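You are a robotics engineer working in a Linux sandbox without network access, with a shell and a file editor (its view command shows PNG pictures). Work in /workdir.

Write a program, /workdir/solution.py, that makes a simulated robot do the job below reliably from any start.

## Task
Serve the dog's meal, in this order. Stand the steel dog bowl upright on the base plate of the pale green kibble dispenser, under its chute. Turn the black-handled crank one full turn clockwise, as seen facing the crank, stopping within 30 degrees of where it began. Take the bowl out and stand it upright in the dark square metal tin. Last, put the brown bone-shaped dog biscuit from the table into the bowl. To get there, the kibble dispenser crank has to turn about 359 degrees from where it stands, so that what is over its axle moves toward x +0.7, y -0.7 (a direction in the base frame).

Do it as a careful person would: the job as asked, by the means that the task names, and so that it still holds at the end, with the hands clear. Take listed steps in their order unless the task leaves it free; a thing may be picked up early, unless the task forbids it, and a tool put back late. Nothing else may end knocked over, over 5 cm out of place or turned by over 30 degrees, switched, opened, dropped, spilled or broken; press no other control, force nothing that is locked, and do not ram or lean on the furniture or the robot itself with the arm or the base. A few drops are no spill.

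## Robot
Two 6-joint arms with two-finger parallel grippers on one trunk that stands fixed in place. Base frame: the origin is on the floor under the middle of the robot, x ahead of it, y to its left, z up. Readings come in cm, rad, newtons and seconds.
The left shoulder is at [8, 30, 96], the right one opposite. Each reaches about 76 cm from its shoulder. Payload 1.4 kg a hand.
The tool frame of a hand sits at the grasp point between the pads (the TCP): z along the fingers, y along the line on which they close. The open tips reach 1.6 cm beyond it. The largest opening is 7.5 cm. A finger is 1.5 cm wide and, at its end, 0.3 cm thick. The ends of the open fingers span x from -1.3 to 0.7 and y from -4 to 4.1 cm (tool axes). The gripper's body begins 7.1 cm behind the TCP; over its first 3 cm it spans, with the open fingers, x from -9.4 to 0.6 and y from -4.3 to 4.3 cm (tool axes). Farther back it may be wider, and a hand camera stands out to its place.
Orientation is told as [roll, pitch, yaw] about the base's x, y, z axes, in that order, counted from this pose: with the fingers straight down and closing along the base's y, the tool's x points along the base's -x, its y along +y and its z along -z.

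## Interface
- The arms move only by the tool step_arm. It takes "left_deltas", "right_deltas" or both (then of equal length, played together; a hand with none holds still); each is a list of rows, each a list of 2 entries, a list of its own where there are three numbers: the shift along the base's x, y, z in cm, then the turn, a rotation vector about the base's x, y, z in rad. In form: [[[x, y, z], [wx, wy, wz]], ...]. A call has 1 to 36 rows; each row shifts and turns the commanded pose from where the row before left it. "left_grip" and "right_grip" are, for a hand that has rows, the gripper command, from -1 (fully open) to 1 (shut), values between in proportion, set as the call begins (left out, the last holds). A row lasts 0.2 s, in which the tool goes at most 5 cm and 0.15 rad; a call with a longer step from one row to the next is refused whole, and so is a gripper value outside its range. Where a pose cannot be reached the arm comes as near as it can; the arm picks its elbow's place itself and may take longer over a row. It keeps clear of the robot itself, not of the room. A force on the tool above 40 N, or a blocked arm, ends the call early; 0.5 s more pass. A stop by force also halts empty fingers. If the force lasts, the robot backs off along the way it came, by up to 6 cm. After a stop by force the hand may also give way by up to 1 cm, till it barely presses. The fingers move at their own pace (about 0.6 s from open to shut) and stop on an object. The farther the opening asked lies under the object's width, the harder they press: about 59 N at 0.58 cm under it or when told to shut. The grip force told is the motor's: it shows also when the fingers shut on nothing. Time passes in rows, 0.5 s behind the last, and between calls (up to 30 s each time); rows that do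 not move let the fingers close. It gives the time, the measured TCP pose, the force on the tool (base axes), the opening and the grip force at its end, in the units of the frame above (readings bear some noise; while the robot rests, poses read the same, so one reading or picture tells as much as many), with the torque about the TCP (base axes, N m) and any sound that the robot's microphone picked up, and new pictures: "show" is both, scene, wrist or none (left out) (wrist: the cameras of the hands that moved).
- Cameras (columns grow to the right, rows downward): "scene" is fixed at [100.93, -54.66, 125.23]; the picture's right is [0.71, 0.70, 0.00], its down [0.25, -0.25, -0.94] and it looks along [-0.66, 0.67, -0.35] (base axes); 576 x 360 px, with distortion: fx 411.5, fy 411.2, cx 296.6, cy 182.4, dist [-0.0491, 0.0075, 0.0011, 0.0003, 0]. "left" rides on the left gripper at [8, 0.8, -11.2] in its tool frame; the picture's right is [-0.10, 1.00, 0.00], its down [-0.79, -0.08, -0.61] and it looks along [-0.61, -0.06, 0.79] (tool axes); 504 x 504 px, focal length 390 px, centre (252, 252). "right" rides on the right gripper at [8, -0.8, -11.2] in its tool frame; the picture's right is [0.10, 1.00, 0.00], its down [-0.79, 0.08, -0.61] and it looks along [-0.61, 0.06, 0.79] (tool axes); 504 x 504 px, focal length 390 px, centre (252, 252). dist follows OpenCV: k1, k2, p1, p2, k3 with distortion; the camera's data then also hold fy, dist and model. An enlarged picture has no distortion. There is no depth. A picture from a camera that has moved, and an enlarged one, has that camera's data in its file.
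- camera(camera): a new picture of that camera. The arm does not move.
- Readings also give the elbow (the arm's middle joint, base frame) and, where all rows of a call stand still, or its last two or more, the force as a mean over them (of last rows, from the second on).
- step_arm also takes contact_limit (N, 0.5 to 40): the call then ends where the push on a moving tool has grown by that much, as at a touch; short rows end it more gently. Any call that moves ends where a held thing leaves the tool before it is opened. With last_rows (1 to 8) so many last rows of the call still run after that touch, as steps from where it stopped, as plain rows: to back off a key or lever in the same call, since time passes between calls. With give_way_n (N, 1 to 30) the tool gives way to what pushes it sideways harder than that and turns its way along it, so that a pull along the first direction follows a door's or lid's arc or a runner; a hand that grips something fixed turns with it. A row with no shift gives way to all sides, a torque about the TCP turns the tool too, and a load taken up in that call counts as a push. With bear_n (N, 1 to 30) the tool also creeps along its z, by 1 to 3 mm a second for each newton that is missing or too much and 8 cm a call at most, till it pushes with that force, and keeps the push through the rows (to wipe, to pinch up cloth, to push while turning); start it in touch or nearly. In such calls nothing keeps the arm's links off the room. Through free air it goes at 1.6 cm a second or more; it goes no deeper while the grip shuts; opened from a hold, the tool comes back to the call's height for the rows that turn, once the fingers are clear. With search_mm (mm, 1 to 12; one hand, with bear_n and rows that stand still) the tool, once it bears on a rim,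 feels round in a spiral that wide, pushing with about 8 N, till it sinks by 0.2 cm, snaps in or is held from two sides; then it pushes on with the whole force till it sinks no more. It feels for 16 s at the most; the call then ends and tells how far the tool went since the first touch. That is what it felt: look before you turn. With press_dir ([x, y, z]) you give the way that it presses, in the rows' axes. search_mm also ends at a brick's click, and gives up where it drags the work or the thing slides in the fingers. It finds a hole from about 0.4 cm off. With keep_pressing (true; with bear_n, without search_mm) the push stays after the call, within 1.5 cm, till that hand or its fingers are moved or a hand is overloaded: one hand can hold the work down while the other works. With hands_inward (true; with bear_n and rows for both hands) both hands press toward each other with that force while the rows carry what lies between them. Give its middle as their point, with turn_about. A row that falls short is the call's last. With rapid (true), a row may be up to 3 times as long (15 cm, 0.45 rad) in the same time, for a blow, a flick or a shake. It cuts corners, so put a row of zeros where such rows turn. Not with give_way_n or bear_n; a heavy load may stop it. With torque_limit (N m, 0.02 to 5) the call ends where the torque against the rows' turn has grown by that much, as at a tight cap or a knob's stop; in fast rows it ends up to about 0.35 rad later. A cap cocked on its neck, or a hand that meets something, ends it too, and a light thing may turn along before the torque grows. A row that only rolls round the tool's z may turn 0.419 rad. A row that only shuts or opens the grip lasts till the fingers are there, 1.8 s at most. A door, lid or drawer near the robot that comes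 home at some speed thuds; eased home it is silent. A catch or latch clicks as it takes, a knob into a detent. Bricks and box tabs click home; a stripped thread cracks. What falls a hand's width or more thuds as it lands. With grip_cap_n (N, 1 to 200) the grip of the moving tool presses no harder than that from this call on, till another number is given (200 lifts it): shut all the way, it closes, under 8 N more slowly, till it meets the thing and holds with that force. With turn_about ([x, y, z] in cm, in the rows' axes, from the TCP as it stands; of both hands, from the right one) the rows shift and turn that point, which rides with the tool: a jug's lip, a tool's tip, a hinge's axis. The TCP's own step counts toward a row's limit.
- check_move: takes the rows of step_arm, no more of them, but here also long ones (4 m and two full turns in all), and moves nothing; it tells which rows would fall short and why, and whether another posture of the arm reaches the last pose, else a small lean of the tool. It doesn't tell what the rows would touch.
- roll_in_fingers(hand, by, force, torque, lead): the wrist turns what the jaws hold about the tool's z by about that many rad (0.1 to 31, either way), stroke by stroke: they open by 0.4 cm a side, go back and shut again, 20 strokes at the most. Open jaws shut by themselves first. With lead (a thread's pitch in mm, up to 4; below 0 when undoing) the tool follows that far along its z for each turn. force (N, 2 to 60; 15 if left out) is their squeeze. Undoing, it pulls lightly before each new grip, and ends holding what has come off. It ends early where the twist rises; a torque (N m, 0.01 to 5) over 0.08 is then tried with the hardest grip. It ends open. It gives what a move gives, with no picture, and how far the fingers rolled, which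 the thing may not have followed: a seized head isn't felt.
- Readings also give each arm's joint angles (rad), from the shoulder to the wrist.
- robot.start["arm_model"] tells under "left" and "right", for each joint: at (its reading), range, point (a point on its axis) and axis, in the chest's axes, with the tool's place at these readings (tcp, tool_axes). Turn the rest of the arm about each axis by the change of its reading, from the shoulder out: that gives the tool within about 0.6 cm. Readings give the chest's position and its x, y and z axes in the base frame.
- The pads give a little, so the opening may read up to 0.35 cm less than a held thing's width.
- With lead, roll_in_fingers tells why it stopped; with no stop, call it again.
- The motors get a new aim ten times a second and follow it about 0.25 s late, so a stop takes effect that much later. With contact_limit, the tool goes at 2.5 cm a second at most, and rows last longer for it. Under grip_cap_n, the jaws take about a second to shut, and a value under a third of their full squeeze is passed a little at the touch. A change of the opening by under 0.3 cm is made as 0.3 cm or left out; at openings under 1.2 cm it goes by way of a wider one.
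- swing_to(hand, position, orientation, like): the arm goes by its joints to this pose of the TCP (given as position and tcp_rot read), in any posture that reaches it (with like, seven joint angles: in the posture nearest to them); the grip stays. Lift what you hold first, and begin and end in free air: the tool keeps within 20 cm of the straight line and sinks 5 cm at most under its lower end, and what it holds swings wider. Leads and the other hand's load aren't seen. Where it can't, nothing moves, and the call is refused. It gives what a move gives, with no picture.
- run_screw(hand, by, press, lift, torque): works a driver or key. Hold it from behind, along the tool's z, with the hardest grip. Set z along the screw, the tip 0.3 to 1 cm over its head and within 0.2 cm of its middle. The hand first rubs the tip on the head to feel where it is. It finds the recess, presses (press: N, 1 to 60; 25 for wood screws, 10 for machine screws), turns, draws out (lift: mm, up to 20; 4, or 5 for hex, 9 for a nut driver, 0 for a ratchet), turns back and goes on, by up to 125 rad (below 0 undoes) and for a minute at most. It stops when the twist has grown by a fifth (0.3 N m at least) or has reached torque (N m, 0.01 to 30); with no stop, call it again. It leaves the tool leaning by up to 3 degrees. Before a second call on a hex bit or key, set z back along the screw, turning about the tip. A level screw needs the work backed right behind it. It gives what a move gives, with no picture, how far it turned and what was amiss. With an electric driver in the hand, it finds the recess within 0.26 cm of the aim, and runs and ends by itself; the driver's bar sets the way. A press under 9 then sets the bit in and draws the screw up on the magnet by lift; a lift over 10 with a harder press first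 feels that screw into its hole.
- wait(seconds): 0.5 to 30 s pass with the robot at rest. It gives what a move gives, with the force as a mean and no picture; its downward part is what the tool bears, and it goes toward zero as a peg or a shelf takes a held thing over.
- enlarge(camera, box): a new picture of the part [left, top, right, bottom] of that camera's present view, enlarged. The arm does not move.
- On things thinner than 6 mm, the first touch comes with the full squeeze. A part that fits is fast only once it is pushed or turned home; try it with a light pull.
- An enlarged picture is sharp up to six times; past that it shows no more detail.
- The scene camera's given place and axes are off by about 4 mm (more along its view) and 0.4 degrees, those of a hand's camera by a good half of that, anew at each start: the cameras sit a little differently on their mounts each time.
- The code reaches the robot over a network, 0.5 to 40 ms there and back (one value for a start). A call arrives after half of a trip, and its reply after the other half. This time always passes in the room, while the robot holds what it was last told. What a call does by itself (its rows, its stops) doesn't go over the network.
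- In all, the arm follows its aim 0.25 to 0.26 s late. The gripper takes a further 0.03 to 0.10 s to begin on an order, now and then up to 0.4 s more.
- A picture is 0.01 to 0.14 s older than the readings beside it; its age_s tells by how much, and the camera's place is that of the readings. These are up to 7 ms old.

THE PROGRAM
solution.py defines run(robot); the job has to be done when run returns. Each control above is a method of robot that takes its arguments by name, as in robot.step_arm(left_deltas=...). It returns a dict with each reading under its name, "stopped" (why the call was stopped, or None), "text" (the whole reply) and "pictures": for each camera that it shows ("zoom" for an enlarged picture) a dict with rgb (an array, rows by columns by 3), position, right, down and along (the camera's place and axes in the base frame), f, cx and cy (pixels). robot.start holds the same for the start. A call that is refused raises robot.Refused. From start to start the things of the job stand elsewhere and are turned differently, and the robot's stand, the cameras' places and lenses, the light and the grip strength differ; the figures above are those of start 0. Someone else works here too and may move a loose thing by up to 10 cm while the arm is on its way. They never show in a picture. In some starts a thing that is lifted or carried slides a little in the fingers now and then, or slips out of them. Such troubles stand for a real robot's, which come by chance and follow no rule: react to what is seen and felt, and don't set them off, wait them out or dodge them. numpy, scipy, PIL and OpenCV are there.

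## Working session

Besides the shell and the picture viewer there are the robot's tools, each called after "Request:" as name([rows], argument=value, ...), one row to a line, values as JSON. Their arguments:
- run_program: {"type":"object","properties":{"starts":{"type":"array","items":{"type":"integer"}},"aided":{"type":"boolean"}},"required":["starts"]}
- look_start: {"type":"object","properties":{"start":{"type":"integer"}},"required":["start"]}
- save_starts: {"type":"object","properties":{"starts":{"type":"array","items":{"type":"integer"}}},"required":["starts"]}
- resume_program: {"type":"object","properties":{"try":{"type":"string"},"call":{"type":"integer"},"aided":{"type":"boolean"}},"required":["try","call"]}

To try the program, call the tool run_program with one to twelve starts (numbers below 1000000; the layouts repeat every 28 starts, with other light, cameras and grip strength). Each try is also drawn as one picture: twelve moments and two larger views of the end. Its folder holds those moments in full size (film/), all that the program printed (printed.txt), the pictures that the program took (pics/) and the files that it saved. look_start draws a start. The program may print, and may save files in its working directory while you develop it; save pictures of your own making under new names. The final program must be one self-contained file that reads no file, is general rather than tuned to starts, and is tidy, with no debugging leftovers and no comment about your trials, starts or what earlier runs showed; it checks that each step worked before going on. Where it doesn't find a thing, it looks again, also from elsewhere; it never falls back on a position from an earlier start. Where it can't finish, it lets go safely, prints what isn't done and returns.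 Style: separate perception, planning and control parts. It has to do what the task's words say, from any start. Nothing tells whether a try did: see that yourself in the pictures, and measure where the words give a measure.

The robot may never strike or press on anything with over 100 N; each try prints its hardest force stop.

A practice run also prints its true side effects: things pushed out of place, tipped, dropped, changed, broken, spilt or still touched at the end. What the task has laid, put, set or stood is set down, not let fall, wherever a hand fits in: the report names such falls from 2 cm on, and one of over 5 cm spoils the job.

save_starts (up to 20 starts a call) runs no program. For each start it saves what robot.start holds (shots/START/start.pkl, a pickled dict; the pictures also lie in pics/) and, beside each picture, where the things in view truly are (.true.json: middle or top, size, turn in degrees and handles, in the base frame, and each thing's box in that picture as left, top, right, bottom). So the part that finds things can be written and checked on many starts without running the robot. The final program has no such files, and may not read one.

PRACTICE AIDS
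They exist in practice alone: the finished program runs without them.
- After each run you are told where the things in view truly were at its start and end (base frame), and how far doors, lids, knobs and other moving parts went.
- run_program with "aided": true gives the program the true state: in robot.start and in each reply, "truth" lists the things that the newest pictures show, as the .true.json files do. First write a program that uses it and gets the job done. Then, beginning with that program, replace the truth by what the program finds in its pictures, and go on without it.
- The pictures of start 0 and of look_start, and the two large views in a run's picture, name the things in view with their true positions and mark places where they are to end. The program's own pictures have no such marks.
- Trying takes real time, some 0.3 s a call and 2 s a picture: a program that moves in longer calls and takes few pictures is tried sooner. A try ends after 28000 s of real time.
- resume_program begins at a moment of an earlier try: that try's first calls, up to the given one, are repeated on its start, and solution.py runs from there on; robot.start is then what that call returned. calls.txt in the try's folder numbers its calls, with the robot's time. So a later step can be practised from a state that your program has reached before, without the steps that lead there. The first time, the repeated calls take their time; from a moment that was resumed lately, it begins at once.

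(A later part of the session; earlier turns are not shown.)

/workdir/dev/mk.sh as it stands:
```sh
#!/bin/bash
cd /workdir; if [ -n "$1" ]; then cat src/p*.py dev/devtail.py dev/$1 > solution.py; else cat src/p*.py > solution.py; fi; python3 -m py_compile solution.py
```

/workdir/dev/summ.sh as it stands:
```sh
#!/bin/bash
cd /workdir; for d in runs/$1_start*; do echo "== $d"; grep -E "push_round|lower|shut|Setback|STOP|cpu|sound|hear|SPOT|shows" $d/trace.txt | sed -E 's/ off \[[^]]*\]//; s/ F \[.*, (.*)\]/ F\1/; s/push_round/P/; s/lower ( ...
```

Request:
run_program(starts=[64,49,39,42,77,48,100,70,34,66,60,11], aided=true)

```text
start 64: the program crashed; ended at 0 s after 1 calls; force stops 0; side effects: none; picture: runs/031_start64/film.png
truly, at the start (base frame, cm): dog food bowl middle [39.9, 5.8, 77.8], turned 43.0 degrees; kibble dispenser stand top [68.6, 2.1, 76.2], turned -45.0 degrees; kibble dispenser crank middle [68.9, -2.3, 98.1], turned to 1.2 degrees (shut 0.0, open 360.0); brownie tray top [55.9, 29.8, 75.4], turned -135.0 degrees; dog biscuit middle [27.3, 23.1, 75.5], turned 104.0 degrees; brownie tray middle [55.9, 29.8, 77.0], turned -135.0 degrees; kibble dispenser middle [70.7, 4.2, 98.5], turned -45.0 degrees
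truly, at the end (base frame, cm): dog food bowl middle [39.9, 5.8, 77.8], turned 43.0 degrees; kibble dispenser stand top [68.6, 2.1, 76.2], turned -45.0 degrees; kibble dispenser crank middle [68.9, -2.3, 98.1], turned to 1.2 degrees (shut 0.0, open 360.0); brownie tray top [55.9, 29.8, 75.4], turned -135.0 degrees; dog biscuit middle [27.3, 23.1, 75.5], turned 104.0 degrees; brownie tray middle [55.9, 29.8, 77.0], turned -135.0 degrees; kibble dispenser middle [70.7, 4.2, 98.5], turned -45.0 degrees
truly, parts that move: kibble dispenser crank turns from 0 (shut) to 360 (open) degrees: 1.2 at the start, 1.2 to 1.2 on the way, 1.2 at the end
[1] Setback EXC Traceback (most recent call last):
  File "solution.py", line 1897, in g
    try: return action(*a)
                ~~~~~~^^^^
  File "solution.py", line 1492, in glance
    return self.read(self.world.view(picture, "scene", self.link.readings), name)
                     ~~~~~~~~~~~~~~~^^^^^^^^^^^^^^^^^^^^^^^^^^^^^^^^^^^^^^
  File "solution.py", line 1861, in _v
    state=_pk.dumps({k:v for k,v i
Traceback (most recent call last):
  File "solution.py", line 1915, in run
    try: _run(robot)
         ~~~~^^^^^^^
  File "solution.py", line 1822, in run
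    Job(robot).run()
    ~~~~~~~~~~~~~~^^
  File "solution.py", line 1570, in run
    self.attempt(self.scout.glance)
    ~~~~~~~~~~~~^^^^^^^^^^^^^^^^^^^
  File "solution.py", line 1901, in _a
    return _att(g,*a)
  File "solution.py", line 1581, in attempt
    return action(*arguments)
  File "solution.py", line 1897, in g
    try: return action(*a)
                ~~~~~~^^^^
  File "solution.py", line 1492, in glance
    return self.read(self.world.view(picture, "scene", self.link.readings), name)
                     ~~~~~~~~~~~~~~~^^^^^^^^^^^^^^^^^^^^^^^^^^^^^^^^^^^^^^
  File "solution.py", line 1861, in _v
    state=_pk.dumps({k:v for k,v in self.__dict__.items() if k not in('lens','kinematics','calibration','_best')}),cal=(self.calibration.x.copy(),self.calibration.covariance.copy(),dict(self.calibration.last_seen_from))))
          ~~~~~~~~~^^^^^^^^^^^^^^^^^^^^^^^^^^^^^^^^^^^^^^^^^^^^^^^^^^^^^^^^^^^^^^^^^^^^^^^^^^^^^^^^^^^^^^^^^^^^^^^
_pickle.PicklingError: Can't pickle <class '<run_path>.Solid'>: import of module '<run_path>' failed

start 49: the program crashed; ended at 0 s after 1 calls; force stops 0; side effects: none; picture: runs/031_start49/film.png
truly, at the start (base frame, cm): dog food bowl middle [41.2, 12.0, 77.8], turned -122.0 degrees; kibble dispenser stand top [68.6, 2.1, 76.2], turned -45.0 degrees; kibble dispenser crank middle [68.9, -2.3, 98.1], turned to 1.2 degrees (shut 0.0, open 360.0); brownie tray top [60.5, 33.8, 75.4], turned -44.0 degrees; dog biscuit middle [23.7, 21.1, 75.5], turned -108.0 degrees; brownie tray middle [60.5, 33.8, 77.0], turned -44.0 degrees; kibble dispenser middle [70.7, 4.2, 98.5], turned -45.0 degrees
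truly, at the end (base frame, cm): dog food bowl middle [41.2, 12.0, 77.8], turned -122.0 degrees; kibble dispenser stand top [68.6, 2.1, 76.2], turned -45.0 degrees; kibble dispenser crank middle [68.9, -2.3, 98.1], turned to 1.2 degrees (shut 0.0, open 360.0); brownie tray top [60.5, 33.8, 75.4], turned -44.0 degrees; dog biscuit middle [23.7, 21.1, 75.5], turned -108.0 degrees; brownie tray middle [60.5, 33.8, 77.0], turned -44.0 degrees; kibble dispenser middle [70.7, 4.2, 98.5], turned -45.0 degrees
truly, parts that move: kibble dispenser crank turns from 0 (shut) to 360 (open) degrees: 1.2 at the start, 1.2 to 1.2 on the way, 1.2 at the end
[1] Setback EXC Traceback (most recent call last):
  File "solution.py", line 1897, in g
    try: return action(*a)
                ~~~~~~^^^^
  File "solution.py", line 1492, in glance
    return self.read(self.world.view(picture, "scene", self.link.readings), name)
                     ~~~~~~~~~~~~~~~^^^^^^^^^^^^^^^^^^^^^^^^^^^^^^^^^^^^^^
  File "solution.py", line 1861, in _v
    state=_pk.dumps({k:v for k,v i
Traceback (most recent call last):
  File "solution.py", line 1915, in run
    try: _run(robot)
         ~~~~^^^^^^^
  File "solution.py", line 1822, in run
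    Job(robot).run()
    ~~~~~~~~~~~~~~^^
  File "solution.py", line 1570, in run
    self.attempt(self.scout.glance)
    ~~~~~~~~~~~~^^^^^^^^^^^^^^^^^^^
  File "solution.py", line 1901, in _a
    return _att(g,*a)
  File "solution.py", line 1581, in attempt
    return action(*arguments)
  File "solution.py", line 1897, in g
    try: return action(*a)
                ~~~~~~^^^^
  File "solution.py", line 1492, in glance
    return self.read(self.world.view(picture, "scene", self.link.readings), name)
                     ~~~~~~~~~~~~~~~^^^^^^^^^^^^^^^^^^^^^^^^^^^^^^^^^^^^^^
  File "solution.py", line 1861, in _v
    state=_pk.dumps({k:v for k,v in self.__dict__.items() if k not in('lens','kinematics','calibration','_best')}),cal=(self.calibration.x.copy(),self.calibration.covariance.copy(),dict(self.calibration.last_seen_from))))
          ~~~~~~~~~^^^^^^^^^^^^^^^^^^^^^^^^^^^^^^^^^^^^^^^^^^^^^^^^^^^^^^^^^^^^^^^^^^^^^^^^^^^^^^^^^^^^^^^^^^^^^^^
_pickle.PicklingError: Can't pickle <class '<run_path>.Solid'>: import of module '<run_path>' failed

start 39: the program crashed; ended at 0 s after 1 calls; force stops 0; side effects: none; picture: runs/031_start39/film.png
truly, at the start (base frame, cm): dog food bowl middle [41.6, 2.0, 77.8], turned 144.0 degrees; kibble dispenser stand top [68.6, -4.9, 76.2], turned -45.0 degrees; kibble dispenser crank middle [68.9, -9.3, 98.1], turned to 1.2 degrees (shut 0.0, open 360.0); brownie tray top [57.0, 19.5, 75.4], turned 51.0 degrees; dog biscuit middle [22.1, 9.2, 75.5], turned -99.0 degrees; brownie tray middle [57.0, 19.5, 77.0], turned 51.0 degrees
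truly, at the end (base frame, cm): dog food bowl middle [41.6, 2.0, 77.8], turned 144.0 degrees; kibble dispenser stand top [68.6, -4.9, 76.2], turned -45.0 degrees; kibble dispenser crank middle [68.9, -9.3, 98.1], turned to 1.2 degrees (shut 0.0, open 360.0); brownie tray top [57.0, 19.5, 75.4], turned 51.0 degrees; dog biscuit middle [22.1, 9.2, 75.5], turned -99.0 degrees; brownie tray middle [57.0, 19.5, 77.0], turned 51.0 degrees
truly, parts that move: kibble dispenser crank turns from 0 (shut) to 360 (open) degrees: 1.2 at the start, 1.2 to 1.2 on the way, 1.2 at the end
[1] Setback EXC Traceback (most recent call last):
  File "solution.py", line 1897, in g
    try: return action(*a)
                ~~~~~~^^^^
  File "solution.py", line 1492, in glance
    return self.read(self.world.view(picture, "scene", self.link.readings), name)
                     ~~~~~~~~~~~~~~~^^^^^^^^^^^^^^^^^^^^^^^^^^^^^^^^^^^^^^
  File "solution.py", line 1861, in _v
    state=_pk.dumps({k:v for k,v i
Traceback (most recent call last):
  File "solution.py", line 1915, in run
    try: _run(robot)
         ~~~~^^^^^^^
  File "solution.py", line 1822, in run
    Job(robot).run()
    ~~~~~~~~~~~~~~^^
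  File "solution.py", line 1570, in run
    self.attempt(self.scout.glance)
    ~~~~~~~~~~~~^^^^^^^^^^^^^^^^^^^
  File "solution.py", line 1901, in _a
    return _att(g,*a)
  File "solution.py", line 1581, in attempt
    return action(*arguments)
  File "solution.py", line 1897, in g
    try: return action(*a)
                ~~~~~~^^^^
  File "solution.py", line 1492, in glance
    return self.read(self.world.view(picture, "scene", self.link.readings), name)
                     ~~~~~~~~~~~~~~~^^^^^^^^^^^^^^^^^^^^^^^^^^^^^^^^^^^^^^
  File "solution.py", line 1861, in _v
    state=_pk.dumps({k:v for k,v in self.__dict__.items() if k not in('lens','kinematics','calibration','_best')}),cal=(self.calibration.x.copy(),self.calibration.covariance.copy(),dict(self.calibration.last_seen_from))))
          ~~~~~~~~~^^^^^^^^^^^^^^^^^^^^^^^^^^^^^^^^^^^^^^^^^^^^^^^^^^^^^^^^^^^^^^^^^^^^^^^^^^^^^^^^^^^^^^^^^^^^^^^
_pickle.PicklingError: Can't pickle <class '<run_path>.Solid'>: import of module '<run_path>' failed

start 42: the program crashed; ended at 0 s after 1 calls; force stops 0; side effects: none; picture: runs/031_start42/film.png
truly, at the start (base frame, cm): dog food bowl middle [28.6, 12.3, 77.8], turned 8.0 degrees; kibble dispenser stand top [45.0, -12.0, 76.2], turned -90.0 degrees; kibble dispenser crank middle [42.2, -15.3, 98.1], turned to 1.2 degrees (shut 0.0, open 360.0); brownie tray top [51.4, 13.6, 75.4], turned 77.0 degrees; dog biscuit middle [28.4, 34.9, 75.5], turned 172.0 degrees; kibble dispenser middle [48.0, -12.0, 98.5], turned -90.0 degrees; brownie tray middle [51.4, 13.6, 77.0], turned 77.0 degrees; apple middle [80.0, -28.7, 79.0], turned -179.0 degrees
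truly, at the end (base frame, cm): dog food bowl middle [28.6, 12.3, 77.8], turned 8.0 degrees; kibble dispenser stand top [45.0, -12.0, 76.2], turned -90.0 degrees; kibble dispenser crank middle [42.2, -15.3, 98.1], turned to 1.2 degrees (shut 0.0, open 360.0); brownie tray top [51.4, 13.6, 75.4], turned 77.0 degrees; dog biscuit middle [28.4, 34.9, 75.5], turned 172.0 degrees; kibble dispenser middle [48.0, -12.0, 98.5], turned -90.0 degrees; brownie tray middle [51.4, 13.6, 77.0], turned 77.0 degrees; apple middle [80.0, -28.7, 79.0], turned -179.0 degrees
truly, parts that move: kibble dispenser crank turns from 0 (shut) to 360 (open) degrees: 1.2 at the start, 1.2 to 1.2 on the way, 1.2 at the end
[1] Setback EXC Traceback (most recent call last):
  File "solution.py", line 1897, in g
    try: return action(*a)
                ~~~~~~^^^^
  File "solution.py", line 1492, in glance
    return self.read(self.world.view(picture, "scene", self.link.readings), name)
                     ~~~~~~~~~~~~~~~^^^^^^^^^^^^^^^^^^^^^^^^^^^^^^^^^^^^^^
  File "solution.py", line 1861, in _v
    state=_pk.dumps({k:v for k,v i
Traceback (most recent call last):
  File "solution.py", line 1915, in run
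    try: _run(robot)
         ~~~~^^^^^^^
  File "solution.py", line 1822, in run
    Job(robot).run()
    ~~~~~~~~~~~~~~^^
  File "solution.py", line 1570, in run
    self.attempt(self.scout.glance)
    ~~~~~~~~~~~~^^^^^^^^^^^^^^^^^^^
  File "solution.py", line 1901, in _a
    return _att(g,*a)
  File "solution.py", line 1581, in attempt
    return action(*arguments)
  File "solution.py", line 1897, in g
    try: return action(*a)
                ~~~~~~^^^^
  File "solution.py", line 1492, in glance
    return self.read(self.world.view(picture, "scene", self.link.readings), name)
                     ~~~~~~~~~~~~~~~^^^^^^^^^^^^^^^^^^^^^^^^^^^^^^^^^^^^^^
  File "solution.py", line 1861, in _v
    state=_pk.dumps({k:v for k,v in self.__dict__.items() if k not in('lens','kinematics','calibration','_best')}),cal=(self.calibration.x.copy(),self.calibration.covariance.copy(),dict(self.calibration.last_seen_from))))
          ~~~~~~~~~^^^^^^^^^^^^^^^^^^^^^^^^^^^^^^^^^^^^^^^^^^^^^^^^^^^^^^^^^^^^^^^^^^^^^^^^^^^^^^^^^^^^^^^^^^^^^^^
_pickle.PicklingError: Can't pickle <class '<run_path>.Solid'>: import of module '<run_path>' failed

start 77: the program crashed; ended at 0 s after 1 calls; force stops 0; side effects: none; picture: runs/031_start77/film.png
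truly, at the start (base frame, cm): dog food bowl middle [41.2, 12.0, 77.8], turned -122.0 degrees; kibble dispenser stand top [68.6, 2.1, 76.2], turned -45.0 degrees; kibble dispenser crank middle [68.9, -2.3, 98.1], turned to 1.2 degrees (shut 0.0, open 360.0); brownie tray top [60.5, 33.8, 75.4], turned -44.0 degrees; dog biscuit middle [23.7, 21.1, 75.5], turned -108.0 degrees; brownie tray middle [60.5, 33.8, 77.0], turned -44.0 degrees; kibble dispenser middle [70.7, 4.2, 98.5], turned -45.0 degrees
truly, at the end (base frame, cm): dog food bowl middle [41.2, 12.0, 77.8], turned -122.0 degrees; kibble dispenser stand top [68.6, 2.1, 76.2], turned -45.0 degrees; kibble dispenser crank middle [68.9, -2.3, 98.1], turned to 1.2 degrees (shut 0.0, open 360.0); brownie tray top [60.5, 33.8, 75.4], turned -44.0 degrees; dog biscuit middle [23.7, 21.1, 75.5], turned -108.0 degrees; brownie tray middle [60.5, 33.8, 77.0], turned -44.0 degrees; kibble dispenser middle [70.7, 4.2, 98.5], turned -45.0 degrees
truly, parts that move: kibble dispenser crank turns from 0 (shut) to 360 (open) degrees: 1.2 at the start, 1.2 to 1.2 on the way, 1.2 at the end
[1] Setback EXC Traceback (most recent call last):
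  File "solution.py", line 1897, in g
    try: return action(*a)
                ~~~~~~^^^^
  File "solution.py", line 1492, in glance
    return self.read(self.world.view(picture, "scene", self.link.readings), name)
                     ~~~~~~~~~~~~~~~^^^^^^^^^^^^^^^^^^^^^^^^^^^^^^^^^^^^^^
  File "solution.py", line 1861, in _v
    state=_pk.dumps({k:v for k,v i
Traceback (most recent call last):
  File "solution.py", line 1915, in run
    try: _run(robot)
         ~~~~^^^^^^^
  File "solution.py", line 1822, in run
    Job(robot).run()
    ~~~~~~~~~~~~~~^^
  File "solution.py", line 1570, in run
    self.attempt(self.scout.glance)
    ~~~~~~~~~~~~^^^^^^^^^^^^^^^^^^^
  File "solution.py", line 1901, in _a
    return _att(g,*a)
  File "solution.py", line 1581, in attempt
    return action(*arguments)
  File "solution.py", line 1897, in g
    try: return action(*a)
                ~~~~~~^^^^
  File "solution.py", line 1492, in glance
    return self.read(self.world.view(picture, "scene", self.link.readings), name)
                     ~~~~~~~~~~~~~~~^^^^^^^^^^^^^^^^^^^^^^^^^^^^^^^^^^^^^^
  File "solution.py", line 1861, in _v
    state=_pk.dumps({k:v for k,v in self.__dict__.items() if k not in('lens','kinematics','calibration','_best')}),cal=(self.calibration.x.copy(),self.calibration.covariance.copy(),dict(self.calibration.last_seen_from))))
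          ~~~~~~~~~^^^^^^^^^^^^^^^^^^^^^^^^^^^^^^^^^^^^^^^^^^^^^^^^^^^^^^^^^^^^^^^^^^^^^^^^^^^^^^^^^^^^^^^^^^^^^^^
_pickle.PicklingError: Can't pickle <class '<run_path>.Solid'>: import of module '<run_path>' failed

start 48: the program crashed; ended at 0 s after 1 calls; force stops 0; side effects: none; picture: runs/031_start48/film.png
truly, at the start (base frame, cm): dog food bowl middle [34.3, 0.6, 77.8], turned 111.0 degrees; kibble dispenser stand top [50.0, -27.0, 76.2], turned -90.0 degrees; kibble dispenser crank middle [47.2, -30.3, 98.1], turned to 1.2 degrees (shut 0.0, open 360.0); brownie tray top [65.4, -0.3, 75.4], turned 173.0 degrees; dog biscuit middle [31.7, 14.0, 75.5], turned 27.0 degrees; kibble dispenser middle [53.0, -27.0, 98.5], turned -90.0 degrees; brownie tray middle [65.4, -0.3, 77.0], turned 173.0 degrees
truly, at the end (base frame, cm): dog food bowl middle [34.3, 0.6, 77.8], turned 111.0 degrees; kibble dispenser stand top [50.0, -27.0, 76.2], turned -90.0 degrees; kibble dispenser crank middle [47.2, -30.3, 98.1], turned to 1.2 degrees (shut 0.0, open 360.0); brownie tray top [65.4, -0.3, 75.4], turned 173.0 degrees; dog biscuit middle [31.7, 14.0, 75.5], turned 27.0 degrees; kibble dispenser middle [53.0, -27.0, 98.5], turned -90.0 degrees; brownie tray middle [65.4, -0.3, 77.0], turned 173.0 degrees
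truly, parts that move: kibble dispenser crank turns from 0 (shut) to 360 (open) degrees: 1.2 at the start, 1.2 to 1.2 on the way, 1.2 at the end
[1] Setback EXC Traceback (most recent call last):
  File "solution.py", line 1897, in g
    try: return action(*a)
                ~~~~~~^^^^
  File "solution.py", line 1492, in glance
    return self.read(self.world.view(picture, "scene", self.link.readings), name)
                     ~~~~~~~~~~~~~~~^^^^^^^^^^^^^^^^^^^^^^^^^^^^^^^^^^^^^^
  File "solution.py", line 1861, in _v
    state=_pk.dumps({k:v for k,v i
Traceback (most recent call last):
  File "solution.py", line 1915, in run
    try: _run(robot)
         ~~~~^^^^^^^
  File "solution.py", line 1822, in run
    Job(robot).run()
    ~~~~~~~~~~~~~~^^
  File "solution.py", line 1570, in run
    self.attempt(self.scout.glance)
    ~~~~~~~~~~~~^^^^^^^^^^^^^^^^^^^
  File "solution.py", line 1901, in _a
    return _att(g,*a)
  File "solution.py", line 1581, in attempt
    return action(*arguments)
  File "solution.py", line 1897, in g
    try: return action(*a)
                ~~~~~~^^^^
  File "solution.py", line 1492, in glance
    return self.read(self.world.view(picture, "scene", self.link.readings), name)
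                     ~~~~~~~~~~~~~~~^^^^^^^^^^^^^^^^^^^^^^^^^^^^^^^^^^^^^^
  File "solution.py", line 1861, in _v
    state=_pk.dumps({k:v for k,v in self.__dict__.items() if k not in('lens','kinematics','calibration','_best')}),cal=(self.calibration.x.copy(),self.calibration.covariance.copy(),dict(self.calibration.last_seen_from))))
          ~~~~~~~~~^^^^^^^^^^^^^^^^^^^^^^^^^^^^^^^^^^^^^^^^^^^^^^^^^^^^^^^^^^^^^^^^^^^^^^^^^^^^^^^^^^^^^^^^^^^^^^^
_pickle.PicklingError: Can't pickle <class '<run_path>.Solid'>: import of module '<run_path>' failed

start 100: the program crashed; ended at 0 s after 1 calls; force stops 0; side effects: none; picture: runs/031_start100/film.png
truly, at the start (base frame, cm): dog food bowl middle [33.2, -3.2, 77.8], turned 130.0 degrees; kibble dispenser stand top [50.0, -27.0, 76.2], turned -90.0 degrees; kibble dispenser crank middle [47.2, -30.3, 98.1], turned to 1.2 degrees (shut 0.0, open 360.0); brownie tray top [65.5, -1.2, 75.4], turned -80.0 degrees; dog biscuit middle [35.7, 20.8, 75.5], turned -112.0 degrees; kibble dispenser middle [53.0, -27.0, 98.5], turned -90.0 degrees; brownie tray middle [65.5, -1.2, 77.0], turned -80.0 degrees
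truly, at the end (base frame, cm): dog food bowl middle [33.2, -3.2, 77.8], turned 130.0 degrees; kibble dispenser stand top [50.0, -27.0, 76.2], turned -90.0 degrees; kibble dispenser crank middle [47.2, -30.3, 98.1], turned to 1.2 degrees (shut 0.0, open 360.0); brownie tray top [65.5, -1.2, 75.4], turned -80.0 degrees; dog biscuit middle [35.7, 20.8, 75.5], turned -112.0 degrees; kibble dispenser middle [53.0, -27.0, 98.5], turned -90.0 degrees; brownie tray middle [65.5, -1.2, 77.0], turned -80.0 degrees
truly, parts that move: kibble dispenser crank turns from 0 (shut) to 360 (open) degrees: 1.2 at the start, 1.2 to 1.2 on the way, 1.2 at the end
[1] Setback EXC Traceback (most recent call last):
  File "solution.py", line 1897, in g
    try: return action(*a)
                ~~~~~~^^^^
  File "solution.py", line 1492, in glance
    return self.read(self.world.view(picture, "scene", self.link.readings), name)
                     ~~~~~~~~~~~~~~~^^^^^^^^^^^^^^^^^^^^^^^^^^^^^^^^^^^^^^
  File "solution.py", line 1861, in _v
    state=_pk.dumps({k:v for k,v i
Traceback (most recent call last):
  File "solution.py", line 1915, in run
    try: _run(robot)
         ~~~~^^^^^^^
  File "solution.py", line 1822, in run
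    Job(robot).run()
    ~~~~~~~~~~~~~~^^
  File "solution.py", line 1570, in run
    self.attempt(self.scout.glance)
    ~~~~~~~~~~~~^^^^^^^^^^^^^^^^^^^
  File "solution.py", line 1901, in _a
    return _att(g,*a)
  File "solution.py", line 1581, in attempt
    return action(*arguments)
  File "solution.py", line 1897, in g
    try: return action(*a)
                ~~~~~~^^^^
  File "solution.py", line 1492, in glance
    return self.read(self.world.view(picture, "scene", self.link.readings), name)
                     ~~~~~~~~~~~~~~~^^^^^^^^^^^^^^^^^^^^^^^^^^^^^^^^^^^^^^
  File "solution.py", line 1861, in _v
    state=_pk.dumps({k:v for k,v in self.__dict__.items() if k not in('lens','kinematics','calibration','_best')}),cal=(self.calibration.x.copy(),self.calibration.covariance.copy(),dict(self.calibration.last_seen_from))))
          ~~~~~~~~~^^^^^^^^^^^^^^^^^^^^^^^^^^^^^^^^^^^^^^^^^^^^^^^^^^^^^^^^^^^^^^^^^^^^^^^^^^^^^^^^^^^^^^^^^^^^^^^
_pickle.PicklingError: Can't pickle <class '<run_path>.Solid'>: import of module '<run_path>' failed

start 70: the program crashed; ended at 0 s after 1 calls; force stops 0; side effects: none; picture: runs/031_start70/film.png
truly, at the start (base frame, cm): dog food bowl middle [28.6, 12.3, 77.8], turned 8.0 degrees; kibble dispenser stand top [45.0, -12.0, 76.2], turned -90.0 degrees; kibble dispenser crank middle [42.2, -15.3, 98.1], turned to 1.2 degrees (shut 0.0, open 360.0); brownie tray top [51.4, 13.6, 75.4], turned 77.0 degrees; dog biscuit middle [28.4, 34.9, 75.5], turned 172.0 degrees; kibble dispenser middle [48.0, -12.0, 98.5], turned -90.0 degrees; brownie tray middle [51.4, 13.6, 77.0], turned 77.0 degrees; apple middle [80.0, -28.7, 79.0], turned -179.0 degrees
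truly, at the end (base frame, cm): dog food bowl middle [28.6, 12.3, 77.8], turned 8.0 degrees; kibble dispenser stand top [45.0, -12.0, 76.2], turned -90.0 degrees; kibble dispenser crank middle [42.2, -15.3, 98.1], turned to 1.2 degrees (shut 0.0, open 360.0); brownie tray top [51.4, 13.6, 75.4], turned 77.0 degrees; dog biscuit middle [28.4, 34.9, 75.5], turned 172.0 degrees; kibble dispenser middle [48.0, -12.0, 98.5], turned -90.0 degrees; brownie tray middle [51.4, 13.6, 77.0], turned 77.0 degrees; apple middle [80.0, -28.7, 79.0], turned -179.0 degrees
truly, parts that move: kibble dispenser crank turns from 0 (shut) to 360 (open) degrees: 1.2 at the start, 1.2 to 1.2 on the way, 1.2 at the end
[1] Setback EXC Traceback (most recent call last):
  File "solution.py", line 1897, in g
    try: return action(*a)
                ~~~~~~^^^^
  File "solution.py", line 1492, in glance
    return self.read(self.world.view(picture, "scene", self.link.readings), name)
                     ~~~~~~~~~~~~~~~^^^^^^^^^^^^^^^^^^^^^^^^^^^^^^^^^^^^^^
  File "solution.py", line 1861, in _v
    state=_pk.dumps({k:v for k,v i
Traceback (most recent call last):
  File "solution.py", line 1915, in run
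    try: _run(robot)
         ~~~~^^^^^^^
  File "solution.py", line 1822, in run
    Job(robot).run()
    ~~~~~~~~~~~~~~^^
  File "solution.py", line 1570, in run
    self.attempt(self.scout.glance)
    ~~~~~~~~~~~~^^^^^^^^^^^^^^^^^^^
  File "solution.py", line 1901, in _a
    return _att(g,*a)
  File "solution.py", line 1581, in attempt
    return action(*arguments)
  File "solution.py", line 1897, in g
    try: return action(*a)
                ~~~~~~^^^^
  File "solution.py", line 1492, in glance
    return self.read(self.world.view(picture, "scene", self.link.readings), name)
                     ~~~~~~~~~~~~~~~^^^^^^^^^^^^^^^^^^^^^^^^^^^^^^^^^^^^^^
  File "solution.py", line 1861, in _v
    state=_pk.dumps({k:v for k,v in self.__dict__.items() if k not in('lens','kinematics','calibration','_best')}),cal=(self.calibration.x.copy(),self.calibration.covariance.copy(),dict(self.calibration.last_seen_from))))
          ~~~~~~~~~^^^^^^^^^^^^^^^^^^^^^^^^^^^^^^^^^^^^^^^^^^^^^^^^^^^^^^^^^^^^^^^^^^^^^^^^^^^^^^^^^^^^^^^^^^^^^^^
_pickle.PicklingError: Can't pickle <class '<run_path>.Solid'>: import of module '<run_path>' failed

start 34: the program crashed; ended at 0 s after 1 calls; force stops 0; side effects: none; picture: runs/031_start34/film.png
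truly, at the start (base frame, cm): dog food bowl middle [41.1, 12.0, 77.8], turned -132.0 degrees; kibble dispenser stand top [61.5, 2.1, 76.2], turned -45.0 degrees; kibble dispenser crank middle [61.9, -2.3, 98.1], turned to 1.2 degrees (shut 0.0, open 360.0); brownie tray top [51.1, 30.5, 75.4], turned 49.0 degrees; dog biscuit middle [21.1, 16.8, 75.5], turned -74.0 degrees; brownie tray middle [51.1, 30.5, 77.0], turned 49.0 degrees; kibble dispenser middle [63.6, 4.2, 98.5], turned -45.0 degrees
truly, at the end (base frame, cm): dog food bowl middle [41.1, 12.0, 77.8], turned -132.0 degrees; kibble dispenser stand top [61.5, 2.1, 76.2], turned -45.0 degrees; kibble dispenser crank middle [61.9, -2.3, 98.1], turned to 1.2 degrees (shut 0.0, open 360.0); brownie tray top [51.1, 30.5, 75.4], turned 49.0 degrees; dog biscuit middle [21.1, 16.8, 75.5], turned -74.0 degrees; brownie tray middle [51.1, 30.5, 77.0], turned 49.0 degrees; kibble dispenser middle [63.6, 4.2, 98.5], turned -45.0 degrees
truly, parts that move: kibble dispenser crank turns from 0 (shut) to 360 (open) degrees: 1.2 at the start, 1.2 to 1.2 on the way, 1.2 at the end
[1] Setback EXC Traceback (most recent call last):
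  File "solution.py", line 1897, in g
    try: return action(*a)
                ~~~~~~^^^^
  File "solution.py", line 1492, in glance
    return self.read(self.world.view(picture, "scene", self.link.readings), name)
                     ~~~~~~~~~~~~~~~^^^^^^^^^^^^^^^^^^^^^^^^^^^^^^^^^^^^^^
  File "solution.py", line 1861, in _v
    state=_pk.dumps({k:v for k,v i
Traceback (most recent call last):
  File "solution.py", line 1915, in run
    try: _run(robot)
         ~~~~^^^^^^^
  File "solution.py", line 1822, in run
    Job(robot).run()
    ~~~~~~~~~~~~~~^^
  File "solution.py", line 1570, in run
    self.attempt(self.scout.glance)
    ~~~~~~~~~~~~^^^^^^^^^^^^^^^^^^^
  File "solution.py", line 1901, in _a
    return _att(g,*a)
  File "solution.py", line 1581, in attempt
    return action(*arguments)
  File "solution.py", line 1897, in g
    try: return action(*a)
                ~~~~~~^^^^
  File "solution.py", line 1492, in glance
    return self.read(self.world.view(picture, "scene", self.link.readings), name)
                     ~~~~~~~~~~~~~~~^^^^^^^^^^^^^^^^^^^^^^^^^^^^^^^^^^^^^^
  File "solution.py", line 1861, in _v
    state=_pk.dumps({k:v for k,v in self.__dict__.items() if k not in('lens','kinematics','calibration','_best')}),cal=(self.calibration.x.copy(),self.calibration.covariance.copy(),dict(self.calibration.last_seen_from))))
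          ~~~~~~~~~^^^^^^^^^^^^^^^^^^^^^^^^^^^^^^^^^^^^^^^^^^^^^^^^^^^^^^^^^^^^^^^^^^^^^^^^^^^^^^^^^^^^^^^^^^^^^^^
_pickle.PicklingError: Can't pickle <class '<run_path>.Solid'>: import of module '<run_path>' failed

start 66: the program crashed; ended at 0 s after 1 calls; force stops 0; side effects: none; picture: runs/031_start66/film.png
truly, at the start (base frame, cm): dog food bowl middle [40.0, 3.3, 77.8], turned -161.0 degrees; kibble dispenser crank middle [68.9, -9.3, 98.1], turned to 1.2 degrees (shut 0.0, open 360.0); brownie tray top [60.8, 21.5, 75.4], turned 130.0 degrees; dog biscuit middle [27.6, 12.5, 75.5], turned 132.0 degrees; brownie tray middle [60.8, 21.5, 77.0], turned 130.0 degrees
truly, at the end (base frame, cm): dog food bowl middle [40.0, 3.3, 77.8], turned -161.0 degrees; kibble dispenser crank middle [68.9, -9.3, 98.1], turned to 1.2 degrees (shut 0.0, open 360.0); brownie tray top [60.8, 21.5, 75.4], turned 130.0 degrees; dog biscuit middle [27.6, 12.5, 75.5], turned 132.0 degrees; brownie tray middle [60.8, 21.5, 77.0], turned 130.0 degrees
truly, parts that move: kibble dispenser crank turns from 0 (shut) to 360 (open) degrees: 1.2 at the start, 1.2 to 1.2 on the way, 1.2 at the end
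[1] Setback EXC Traceback (most recent call last):
  File "solution.py", line 1897, in g
    try: return action(*a)
                ~~~~~~^^^^
  File "solution.py", line 1492, in glance
    return self.read(self.world.view(picture, "scene", self.link.readings), name)
                     ~~~~~~~~~~~~~~~^^^^^^^^^^^^^^^^^^^^^^^^^^^^^^^^^^^^^^
  File "solution.py", line 1861, in _v
    state=_pk.dumps({k:v for k,v i
Traceback (most recent call last):
  File "solution.py", line 1915, in run
    try: _run(robot)
         ~~~~^^^^^^^
  File "solution.py", line 1822, in run
    Job(robot).run()
    ~~~~~~~~~~~~~~^^
  File "solution.py", line 1570, in run
    self.attempt(self.scout.glance)
    ~~~~~~~~~~~~^^^^^^^^^^^^^^^^^^^
  File "solution.py", line 1901, in _a
    return _att(g,*a)
  File "solution.py", line 1581, in attempt
    return action(*arguments)
  File "solution.py", line 1897, in g
    try: return action(*a)
                ~~~~~~^^^^
  File "solution.py", line 1492, in glance
    return self.read(self.world.view(picture, "scene", self.link.readings), name)
                     ~~~~~~~~~~~~~~~^^^^^^^^^^^^^^^^^^^^^^^^^^^^^^^^^^^^^^
  File "solution.py", line 1861, in _v
    state=_pk.dumps({k:v for k,v in self.__dict__.items() if k not in('lens','kinematics','calibration','_best')}),cal=(self.calibration.x.copy(),self.calibration.covariance.copy(),dict(self.calibration.last_seen_from))))
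          ~~~~~~~~~^^^^^^^^^^^^^^^^^^^^^^^^^^^^^^^^^^^^^^^^^^^^^^^^^^^^^^^^^^^^^^^^^^^^^^^^^^^^^^^^^^^^^^^^^^^^^^^
_pickle.PicklingError: Can't pickle <class '<run_path>.Solid'>: import of module '<run_path>' failed

start 60: the program crashed; ended at 0 s after 1 calls; force stops 0; side effects: none; picture: runs/031_start60/film.png
truly, at the start (base frame, cm): dog food bowl middle [30.9, 15.5, 77.8], turned -59.0 degrees; kibble dispenser stand top [45.0, -12.0, 76.2], turned -90.0 degrees; kibble dispenser crank middle [42.2, -15.3, 98.1], turned to 1.2 degrees (shut 0.0, open 360.0); brownie tray top [53.0, 14.0, 75.4], turned 90.0 degrees; dog biscuit middle [22.2, 32.1, 75.5], turned -39.0 degrees; kibble dispenser middle [48.0, -12.0, 98.5], turned -90.0 degrees; brownie tray middle [53.0, 14.0, 77.0], turned 90.0 degrees; apple middle [80.0, -28.7, 79.0], turned -179.0 degrees
truly, at the end (base frame, cm): dog food bowl middle [30.9, 15.5, 77.8], turned -59.0 degrees; kibble dispenser stand top [45.0, -12.0, 76.2], turned -90.0 degrees; kibble dispenser crank middle [42.2, -15.3, 98.1], turned to 1.2 degrees (shut 0.0, open 360.0); brownie tray top [53.0, 14.0, 75.4], turned 90.0 degrees; dog biscuit middle [22.2, 32.1, 75.5], turned -39.0 degrees; kibble dispenser middle [48.0, -12.0, 98.5], turned -90.0 degrees; brownie tray middle [53.0, 14.0, 77.0], turned 90.0 degrees; apple middle [80.0, -28.7, 79.0], turned -179.0 degrees
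truly, parts that move: kibble dispenser crank turns from 0 (shut) to 360 (open) degrees: 1.2 at the start, 1.2 to 1.2 on the way, 1.2 at the end
[1] Setback EXC Traceback (most recent call last):
  File "solution.py", line 1897, in g
    try: return action(*a)
                ~~~~~~^^^^
  File "solution.py", line 1492, in glance
    return self.read(self.world.view(picture, "scene", self.link.readings), name)
                     ~~~~~~~~~~~~~~~^^^^^^^^^^^^^^^^^^^^^^^^^^^^^^^^^^^^^^
  File "solution.py", line 1861, in _v
    state=_pk.dumps({k:v for k,v i
Traceback (most recent call last):
  File "solution.py", line 1915, in run
    try: _run(robot)
         ~~~~^^^^^^^
  File "solution.py", line 1822, in run
    Job(robot).run()
    ~~~~~~~~~~~~~~^^
  File "solution.py", line 1570, in run
    self.attempt(self.scout.glance)
    ~~~~~~~~~~~~^^^^^^^^^^^^^^^^^^^
  File "solution.py", line 1901, in _a
    return _att(g,*a)
  File "solution.py", line 1581, in attempt
    return action(*arguments)
  File "solution.py", line 1897, in g
    try: return action(*a)
                ~~~~~~^^^^
  File "solution.py", line 1492, in glance
    return self.read(self.world.view(picture, "scene", self.link.readings), name)
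                     ~~~~~~~~~~~~~~~^^^^^^^^^^^^^^^^^^^^^^^^^^^^^^^^^^^^^^
  File "solution.py", line 1861, in _v
    state=_pk.dumps({k:v for k,v in self.__dict__.items() if k not in('lens','kinematics','calibration','_best')}),cal=(self.calibration.x.copy(),self.calibration.covariance.copy(),dict(self.calibration.last_seen_from))))
          ~~~~~~~~~^^^^^^^^^^^^^^^^^^^^^^^^^^^^^^^^^^^^^^^^^^^^^^^^^^^^^^^^^^^^^^^^^^^^^^^^^^^^^^^^^^^^^^^^^^^^^^^
_pickle.PicklingError: Can't pickle <class '<run_path>.Solid'>: import of module '<run_path>' failed

start 11: the program crashed; ended at 0 s after 1 calls; force stops 0; side effects: none; picture: runs/031_start11/film.png
truly, at the start (base frame, cm): dog food bowl middle [41.6, 2.0, 77.8], turned 144.0 degrees; kibble dispenser stand top [68.6, -4.9, 76.2], turned -45.0 degrees; kibble dispenser crank middle [68.9, -9.3, 98.1], turned to 1.2 degrees (shut 0.0, open 360.0); brownie tray top [57.0, 19.5, 75.4], turned 51.0 degrees; dog biscuit middle [22.1, 9.2, 75.5], turned -99.0 degrees; brownie tray middle [57.0, 19.5, 77.0], turned 51.0 degrees
truly, at the end (base frame, cm): dog food bowl middle [41.6, 2.0, 77.8], turned 144.0 degrees; kibble dispenser stand top [68.6, -4.9, 76.2], turned -45.0 degrees; kibble dispenser crank middle [68.9, -9.3, 98.1], turned to 1.2 degrees (shut 0.0, open 360.0); brownie tray top [57.0, 19.5, 75.4], turned 51.0 degrees; dog biscuit middle [22.1, 9.2, 75.5], turned -99.0 degrees; brownie tray middle [57.0, 19.5, 77.0], turned 51.0 degrees
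truly, parts that move: kibble dispenser crank turns from 0 (shut) to 360 (open) degrees: 1.2 at the start, 1.2 to 1.2 on the way, 1.2 at the end
[1] Setback EXC Traceback (most recent call last):
  File "solution.py", line 1897, in g
    try: return action(*a)
                ~~~~~~^^^^
  File "solution.py", line 1492, in glance
    return self.read(self.world.view(picture, "scene", self.link.readings), name)
                     ~~~~~~~~~~~~~~~^^^^^^^^^^^^^^^^^^^^^^^^^^^^^^^^^^^^^^
  File "solution.py", line 1861, in _v
    state=_pk.dumps({k:v for k,v i
Traceback (most recent call last):
  File "solution.py", line 1915, in run
    try: _run(robot)
         ~~~~^^^^^^^
  File "solution.py", line 1822, in run
    Job(robot).run()
    ~~~~~~~~~~~~~~^^
  File "solution.py", line 1570, in run
    self.attempt(self.scout.glance)
    ~~~~~~~~~~~~^^^^^^^^^^^^^^^^^^^
  File "solution.py", line 1901, in _a
    return _att(g,*a)
  File "solution.py", line 1581, in attempt
    return action(*arguments)
  File "solution.py", line 1897, in g
    try: return action(*a)
                ~~~~~~^^^^
  File "solution.py", line 1492, in glance
    return self.read(self.world.view(picture, "scene", self.link.readings), name)
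                     ~~~~~~~~~~~~~~~^^^^^^^^^^^^^^^^^^^^^^^^^^^^^^^^^^^^^^
  File "solution.py", line 1861, in _v
    state=_pk.dumps({k:v for k,v in self.__dict__.items() if k not in('lens','kinematics','calibration','_best')}),cal=(self.calibration.x.copy(),self.calibration.covariance.copy(),dict(self.calibration.last_seen_from))))
          ~~~~~~~~~^^^^^^^^^^^^^^^^^^^^^^^^^^^^^^^^^^^^^^^^^^^^^^^^^^^^^^^^^^^^^^^^^^^^^^^^^^^^^^^^^^^^^^^^^^^^^^^
_pickle.PicklingError: Can't pickle <class '<run_path>.Solid'>: import of module '<run_path>' failed
```

```bash
cd /workdir/dev; sed -i "s/'calibration','_best')/'calibration','maybe_dispenser')/" devtail.py; ./mk.sh none.py; rm -rf ../runs/031_*
```

```text
(no output)
```

Request:
run_program(starts=[64], aided=true)

```text
start 64: the program ran to its end; ended at 407 s after 279 calls; force stops 0; side effects: none; picture: runs/032_start64/film.png
truly, at the start (base frame, cm): dog food bowl middle [39.9, 5.8, 77.8], turned 43.0 degrees; kibble dispenser stand top [68.6, 2.1, 76.2], turned -45.0 degrees; kibble dispenser crank middle [68.9, -2.3, 98.1], turned to 1.2 degrees (shut 0.0, open 360.0); brownie tray top [55.9, 29.8, 75.4], turned -135.0 degrees; dog biscuit middle [27.3, 23.1, 75.5], turned 104.0 degrees; brownie tray middle [55.9, 29.8, 77.0], turned -135.0 degrees; kibble dispenser middle [70.7, 4.2, 98.5], turned -45.0 degrees
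truly, at the end (base frame, cm): dog food bowl middle [56.5, 28.3, 78.2], turned 9.0 degrees; kibble dispenser stand top [68.6, 2.1, 76.2], turned -45.0 degrees; kibble dispenser crank middle [68.9, -2.3, 98.0], turned to 362.3 degrees (shut 0.0, open 360.0); brownie tray top [55.9, 29.8, 75.4], turned -135.0 degrees; dog biscuit middle [54.8, 26.7, 77.1], turned 143.0 degrees; brownie tray middle [55.9, 29.8, 77.0], turned -135.0 degrees
truly, parts that move: kibble dispenser crank turns from 0 (shut) to 360 (open) degrees: 1.2 at the start, 1.2 to 362.3 on the way, 362.3 at the end
[279] The meal is served.
```

```bash
cd /workdir/dev; ./summ.sh 032; sed -n 1,45p ../runs/032_start64/trace.txt | cut -c1-170
```

```text
== runs/032_start64
Ll -0.11 F3.0;shut -> 0.68;Ll 0.65 F2.2;Ll 0.38 F1.5;shut -> 0.73;Ll 0.26 F1.4;P 4 -> 185: 185;P 178 -> 365: 364;Ll -0.16 F2.1;shut -> 0.62;Ll 0.66 F8.7;Ll 0.03 F3.8;shut -> 2.55;Ll 0.39 F2.1;in True;cpu 91;
[35]-0.6/4 
  [1] scene find_dispenser [71.5  3.9 75. ] -45 err [ 0.8 -0.3  0. ] 0
  [1] scene find_bowl [40.6  5.2 75. ] 0 err [ 0.7 -0.6 -0. ] -0
  [1] scene find_tin [56.6 29.3 75. ] 44 err [ 0.7 -0.5 -0. ] -1
[1] plan_bowl left risk 0.5 lean 47 brg 204 sw 0
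  [4] left find_dispenser [71.   3.9 75. ] -45 err [ 0.3 -0.3  0. ] -0
  [6] left find_dispenser [71.1  4.1 75. ] -45 err [ 0.3 -0.1  0. ] 0
  [8] left find_dispenser [71.1  4.2 75. ] -45 err [ 0.4 -0.   0. ] 0
  [10] left find_bowl [40.2  5.7 75. ] 0 err [ 0.3 -0.1 -0. ] 0
[10] plan_bowl left risk 0.5 lean 47 brg 224 sw 0
  [16] left confirm_bowl [40.3  5.7 75. ] 0 err [ 0.4 -0.1 -0. ] -0
[18] lower left short -0.11 off [-0.01  0.19 -0.11] F [-0.9, -0.8, 3.0]
[22] shut -> 0.68
  [24] held  w 0.68 slide -0.3 rot [ 0. -2.  0.] tilt 5 true 3 [39.1, 6.0, 80.1] err [ 0.4  0.1 -0.1]
  [27] held  w 0.68 slide -0.4 rot [ 1. -0.  0.] tilt 3 true 3 [44.3, 4.9, 82.5] err [0.4 0.3 0. ]
  [30] held  w 0.68 slide -0.3 rot [ 0. -2.  0.] tilt 1 true 1 [49.4, 4.2, 81.7] err [ 0.6  0.2 -0.3]
  [33] held  w 0.68 slide -0.4 rot [ 1. -2.  0.] tilt 1 true 2 [53.6, 3.8, 82.0] err [ 0.5  0.3 -0.2]
  [35] held  w 0.64 slide -0.6 rot [-1. -1. -1.] tilt 2 true 4 [59.0, 2.7, 81.8] err [-0.1  1.2  0.3]
  [38] held  w 0.64 slide -0.5 rot [-1. -2. -1.] tilt 1 true 4 [64.3, 1.6, 81.4] err [-0.   1.1  0. ]
  [40] held  w 0.64 slide -0.5 rot [-1. -1. -1.] tilt 1 true 5 [68.8, 0.8, 81.7] err [-0.1  1.2  0.1]
[45] lower left short 0.65 off [ 0.42 -0.19  0.65] F [-11.2, 5.9, 2.2]
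  [55] left find_dispenser [71.2  4.4 75. ] -45 err [0.5 0.1 0. ] 0
  [55] left find_bowl [70.2  1.  76.2] 0 err [ 0.6  0.2 -0. ] 0
[55] plan_bowl left risk 0.8 lean 56 brg 216 sw 5
  [57] left find_dispenser [71.2  4.4 75. ] -45 err [0.5 0.1 0. ] 0
  [59] left find_bowl [70.2  0.9 76.2] 0 err [ 0.6  0.1 -0. ] -0
[59] plan_bowl left risk 0.8 lean 56 brg 216 sw 5
  [65] left confirm_bowl [70.1  1.  76.1] 0 err [ 0.5  0.2 -0.1] 0
     [68] lag [ 0.44 -0.2   2.31] w 2.96
[71] lower left short 0.38 off [-0.21 -0.09  0.38] F [-9.0, 3.6, 1.5]
[75] shut -> 0.73
     [76] lag [-0.4  0.3 -2.3] w 0.73
  [77] held  w 0.73 slide -0.1 rot [-0. -2. -0.] tilt 3 true 2 [69.3, 0.7, 79.2] err [0.4 0.5 0. ]
  [81] held  w 0.72 slide 0.1 rot [-1. -2. -1.] tilt 1 true 2 [68.2, 0.1, 83.1] err [0.6 0.7 0.1]
  [84] held  w 0.72 slide 0.0 rot [-1. -2. -1.] tilt 1 true 2 [68.7, 2.2, 82.6] err [ 0.2  0.5 -0. ]
[88] lower left short 0.26 off [ 0.39 -0.17  0.26] F [0.7, -0.4, 1.4]
  [97] left find_dispenser [71.2  4.2 75. ] -45 err [ 0.5 -0.   0. ] 0
  [97] left find_bowl [69.8  1.5 76.2] -0 err [ 0.6 -0.  -0. ] -0
  [100] right find_dispenser [71.2  4.3 75. ] -45 err [0.5 0.1 0. ] 0
  [102] right find_dispenser [71.2  4.3 75. ] -45 err [0.5 0.1 0. ] -0
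  [104] right find_dispenser [71.2  4.2 75. ] -45 err [ 0.5 -0.   0. ] -0
  [104] right find_crank 5 true 1.3
  [104] right find_bowl [69.7  1.5 76.2] 0 err [ 0.5  0.  -0. ] -0
[104] crank_stroke 180 flip 0 lean 8
  [108] right find_crank 4 true 1.3
[133] push_round 4 -> 185: 185
```

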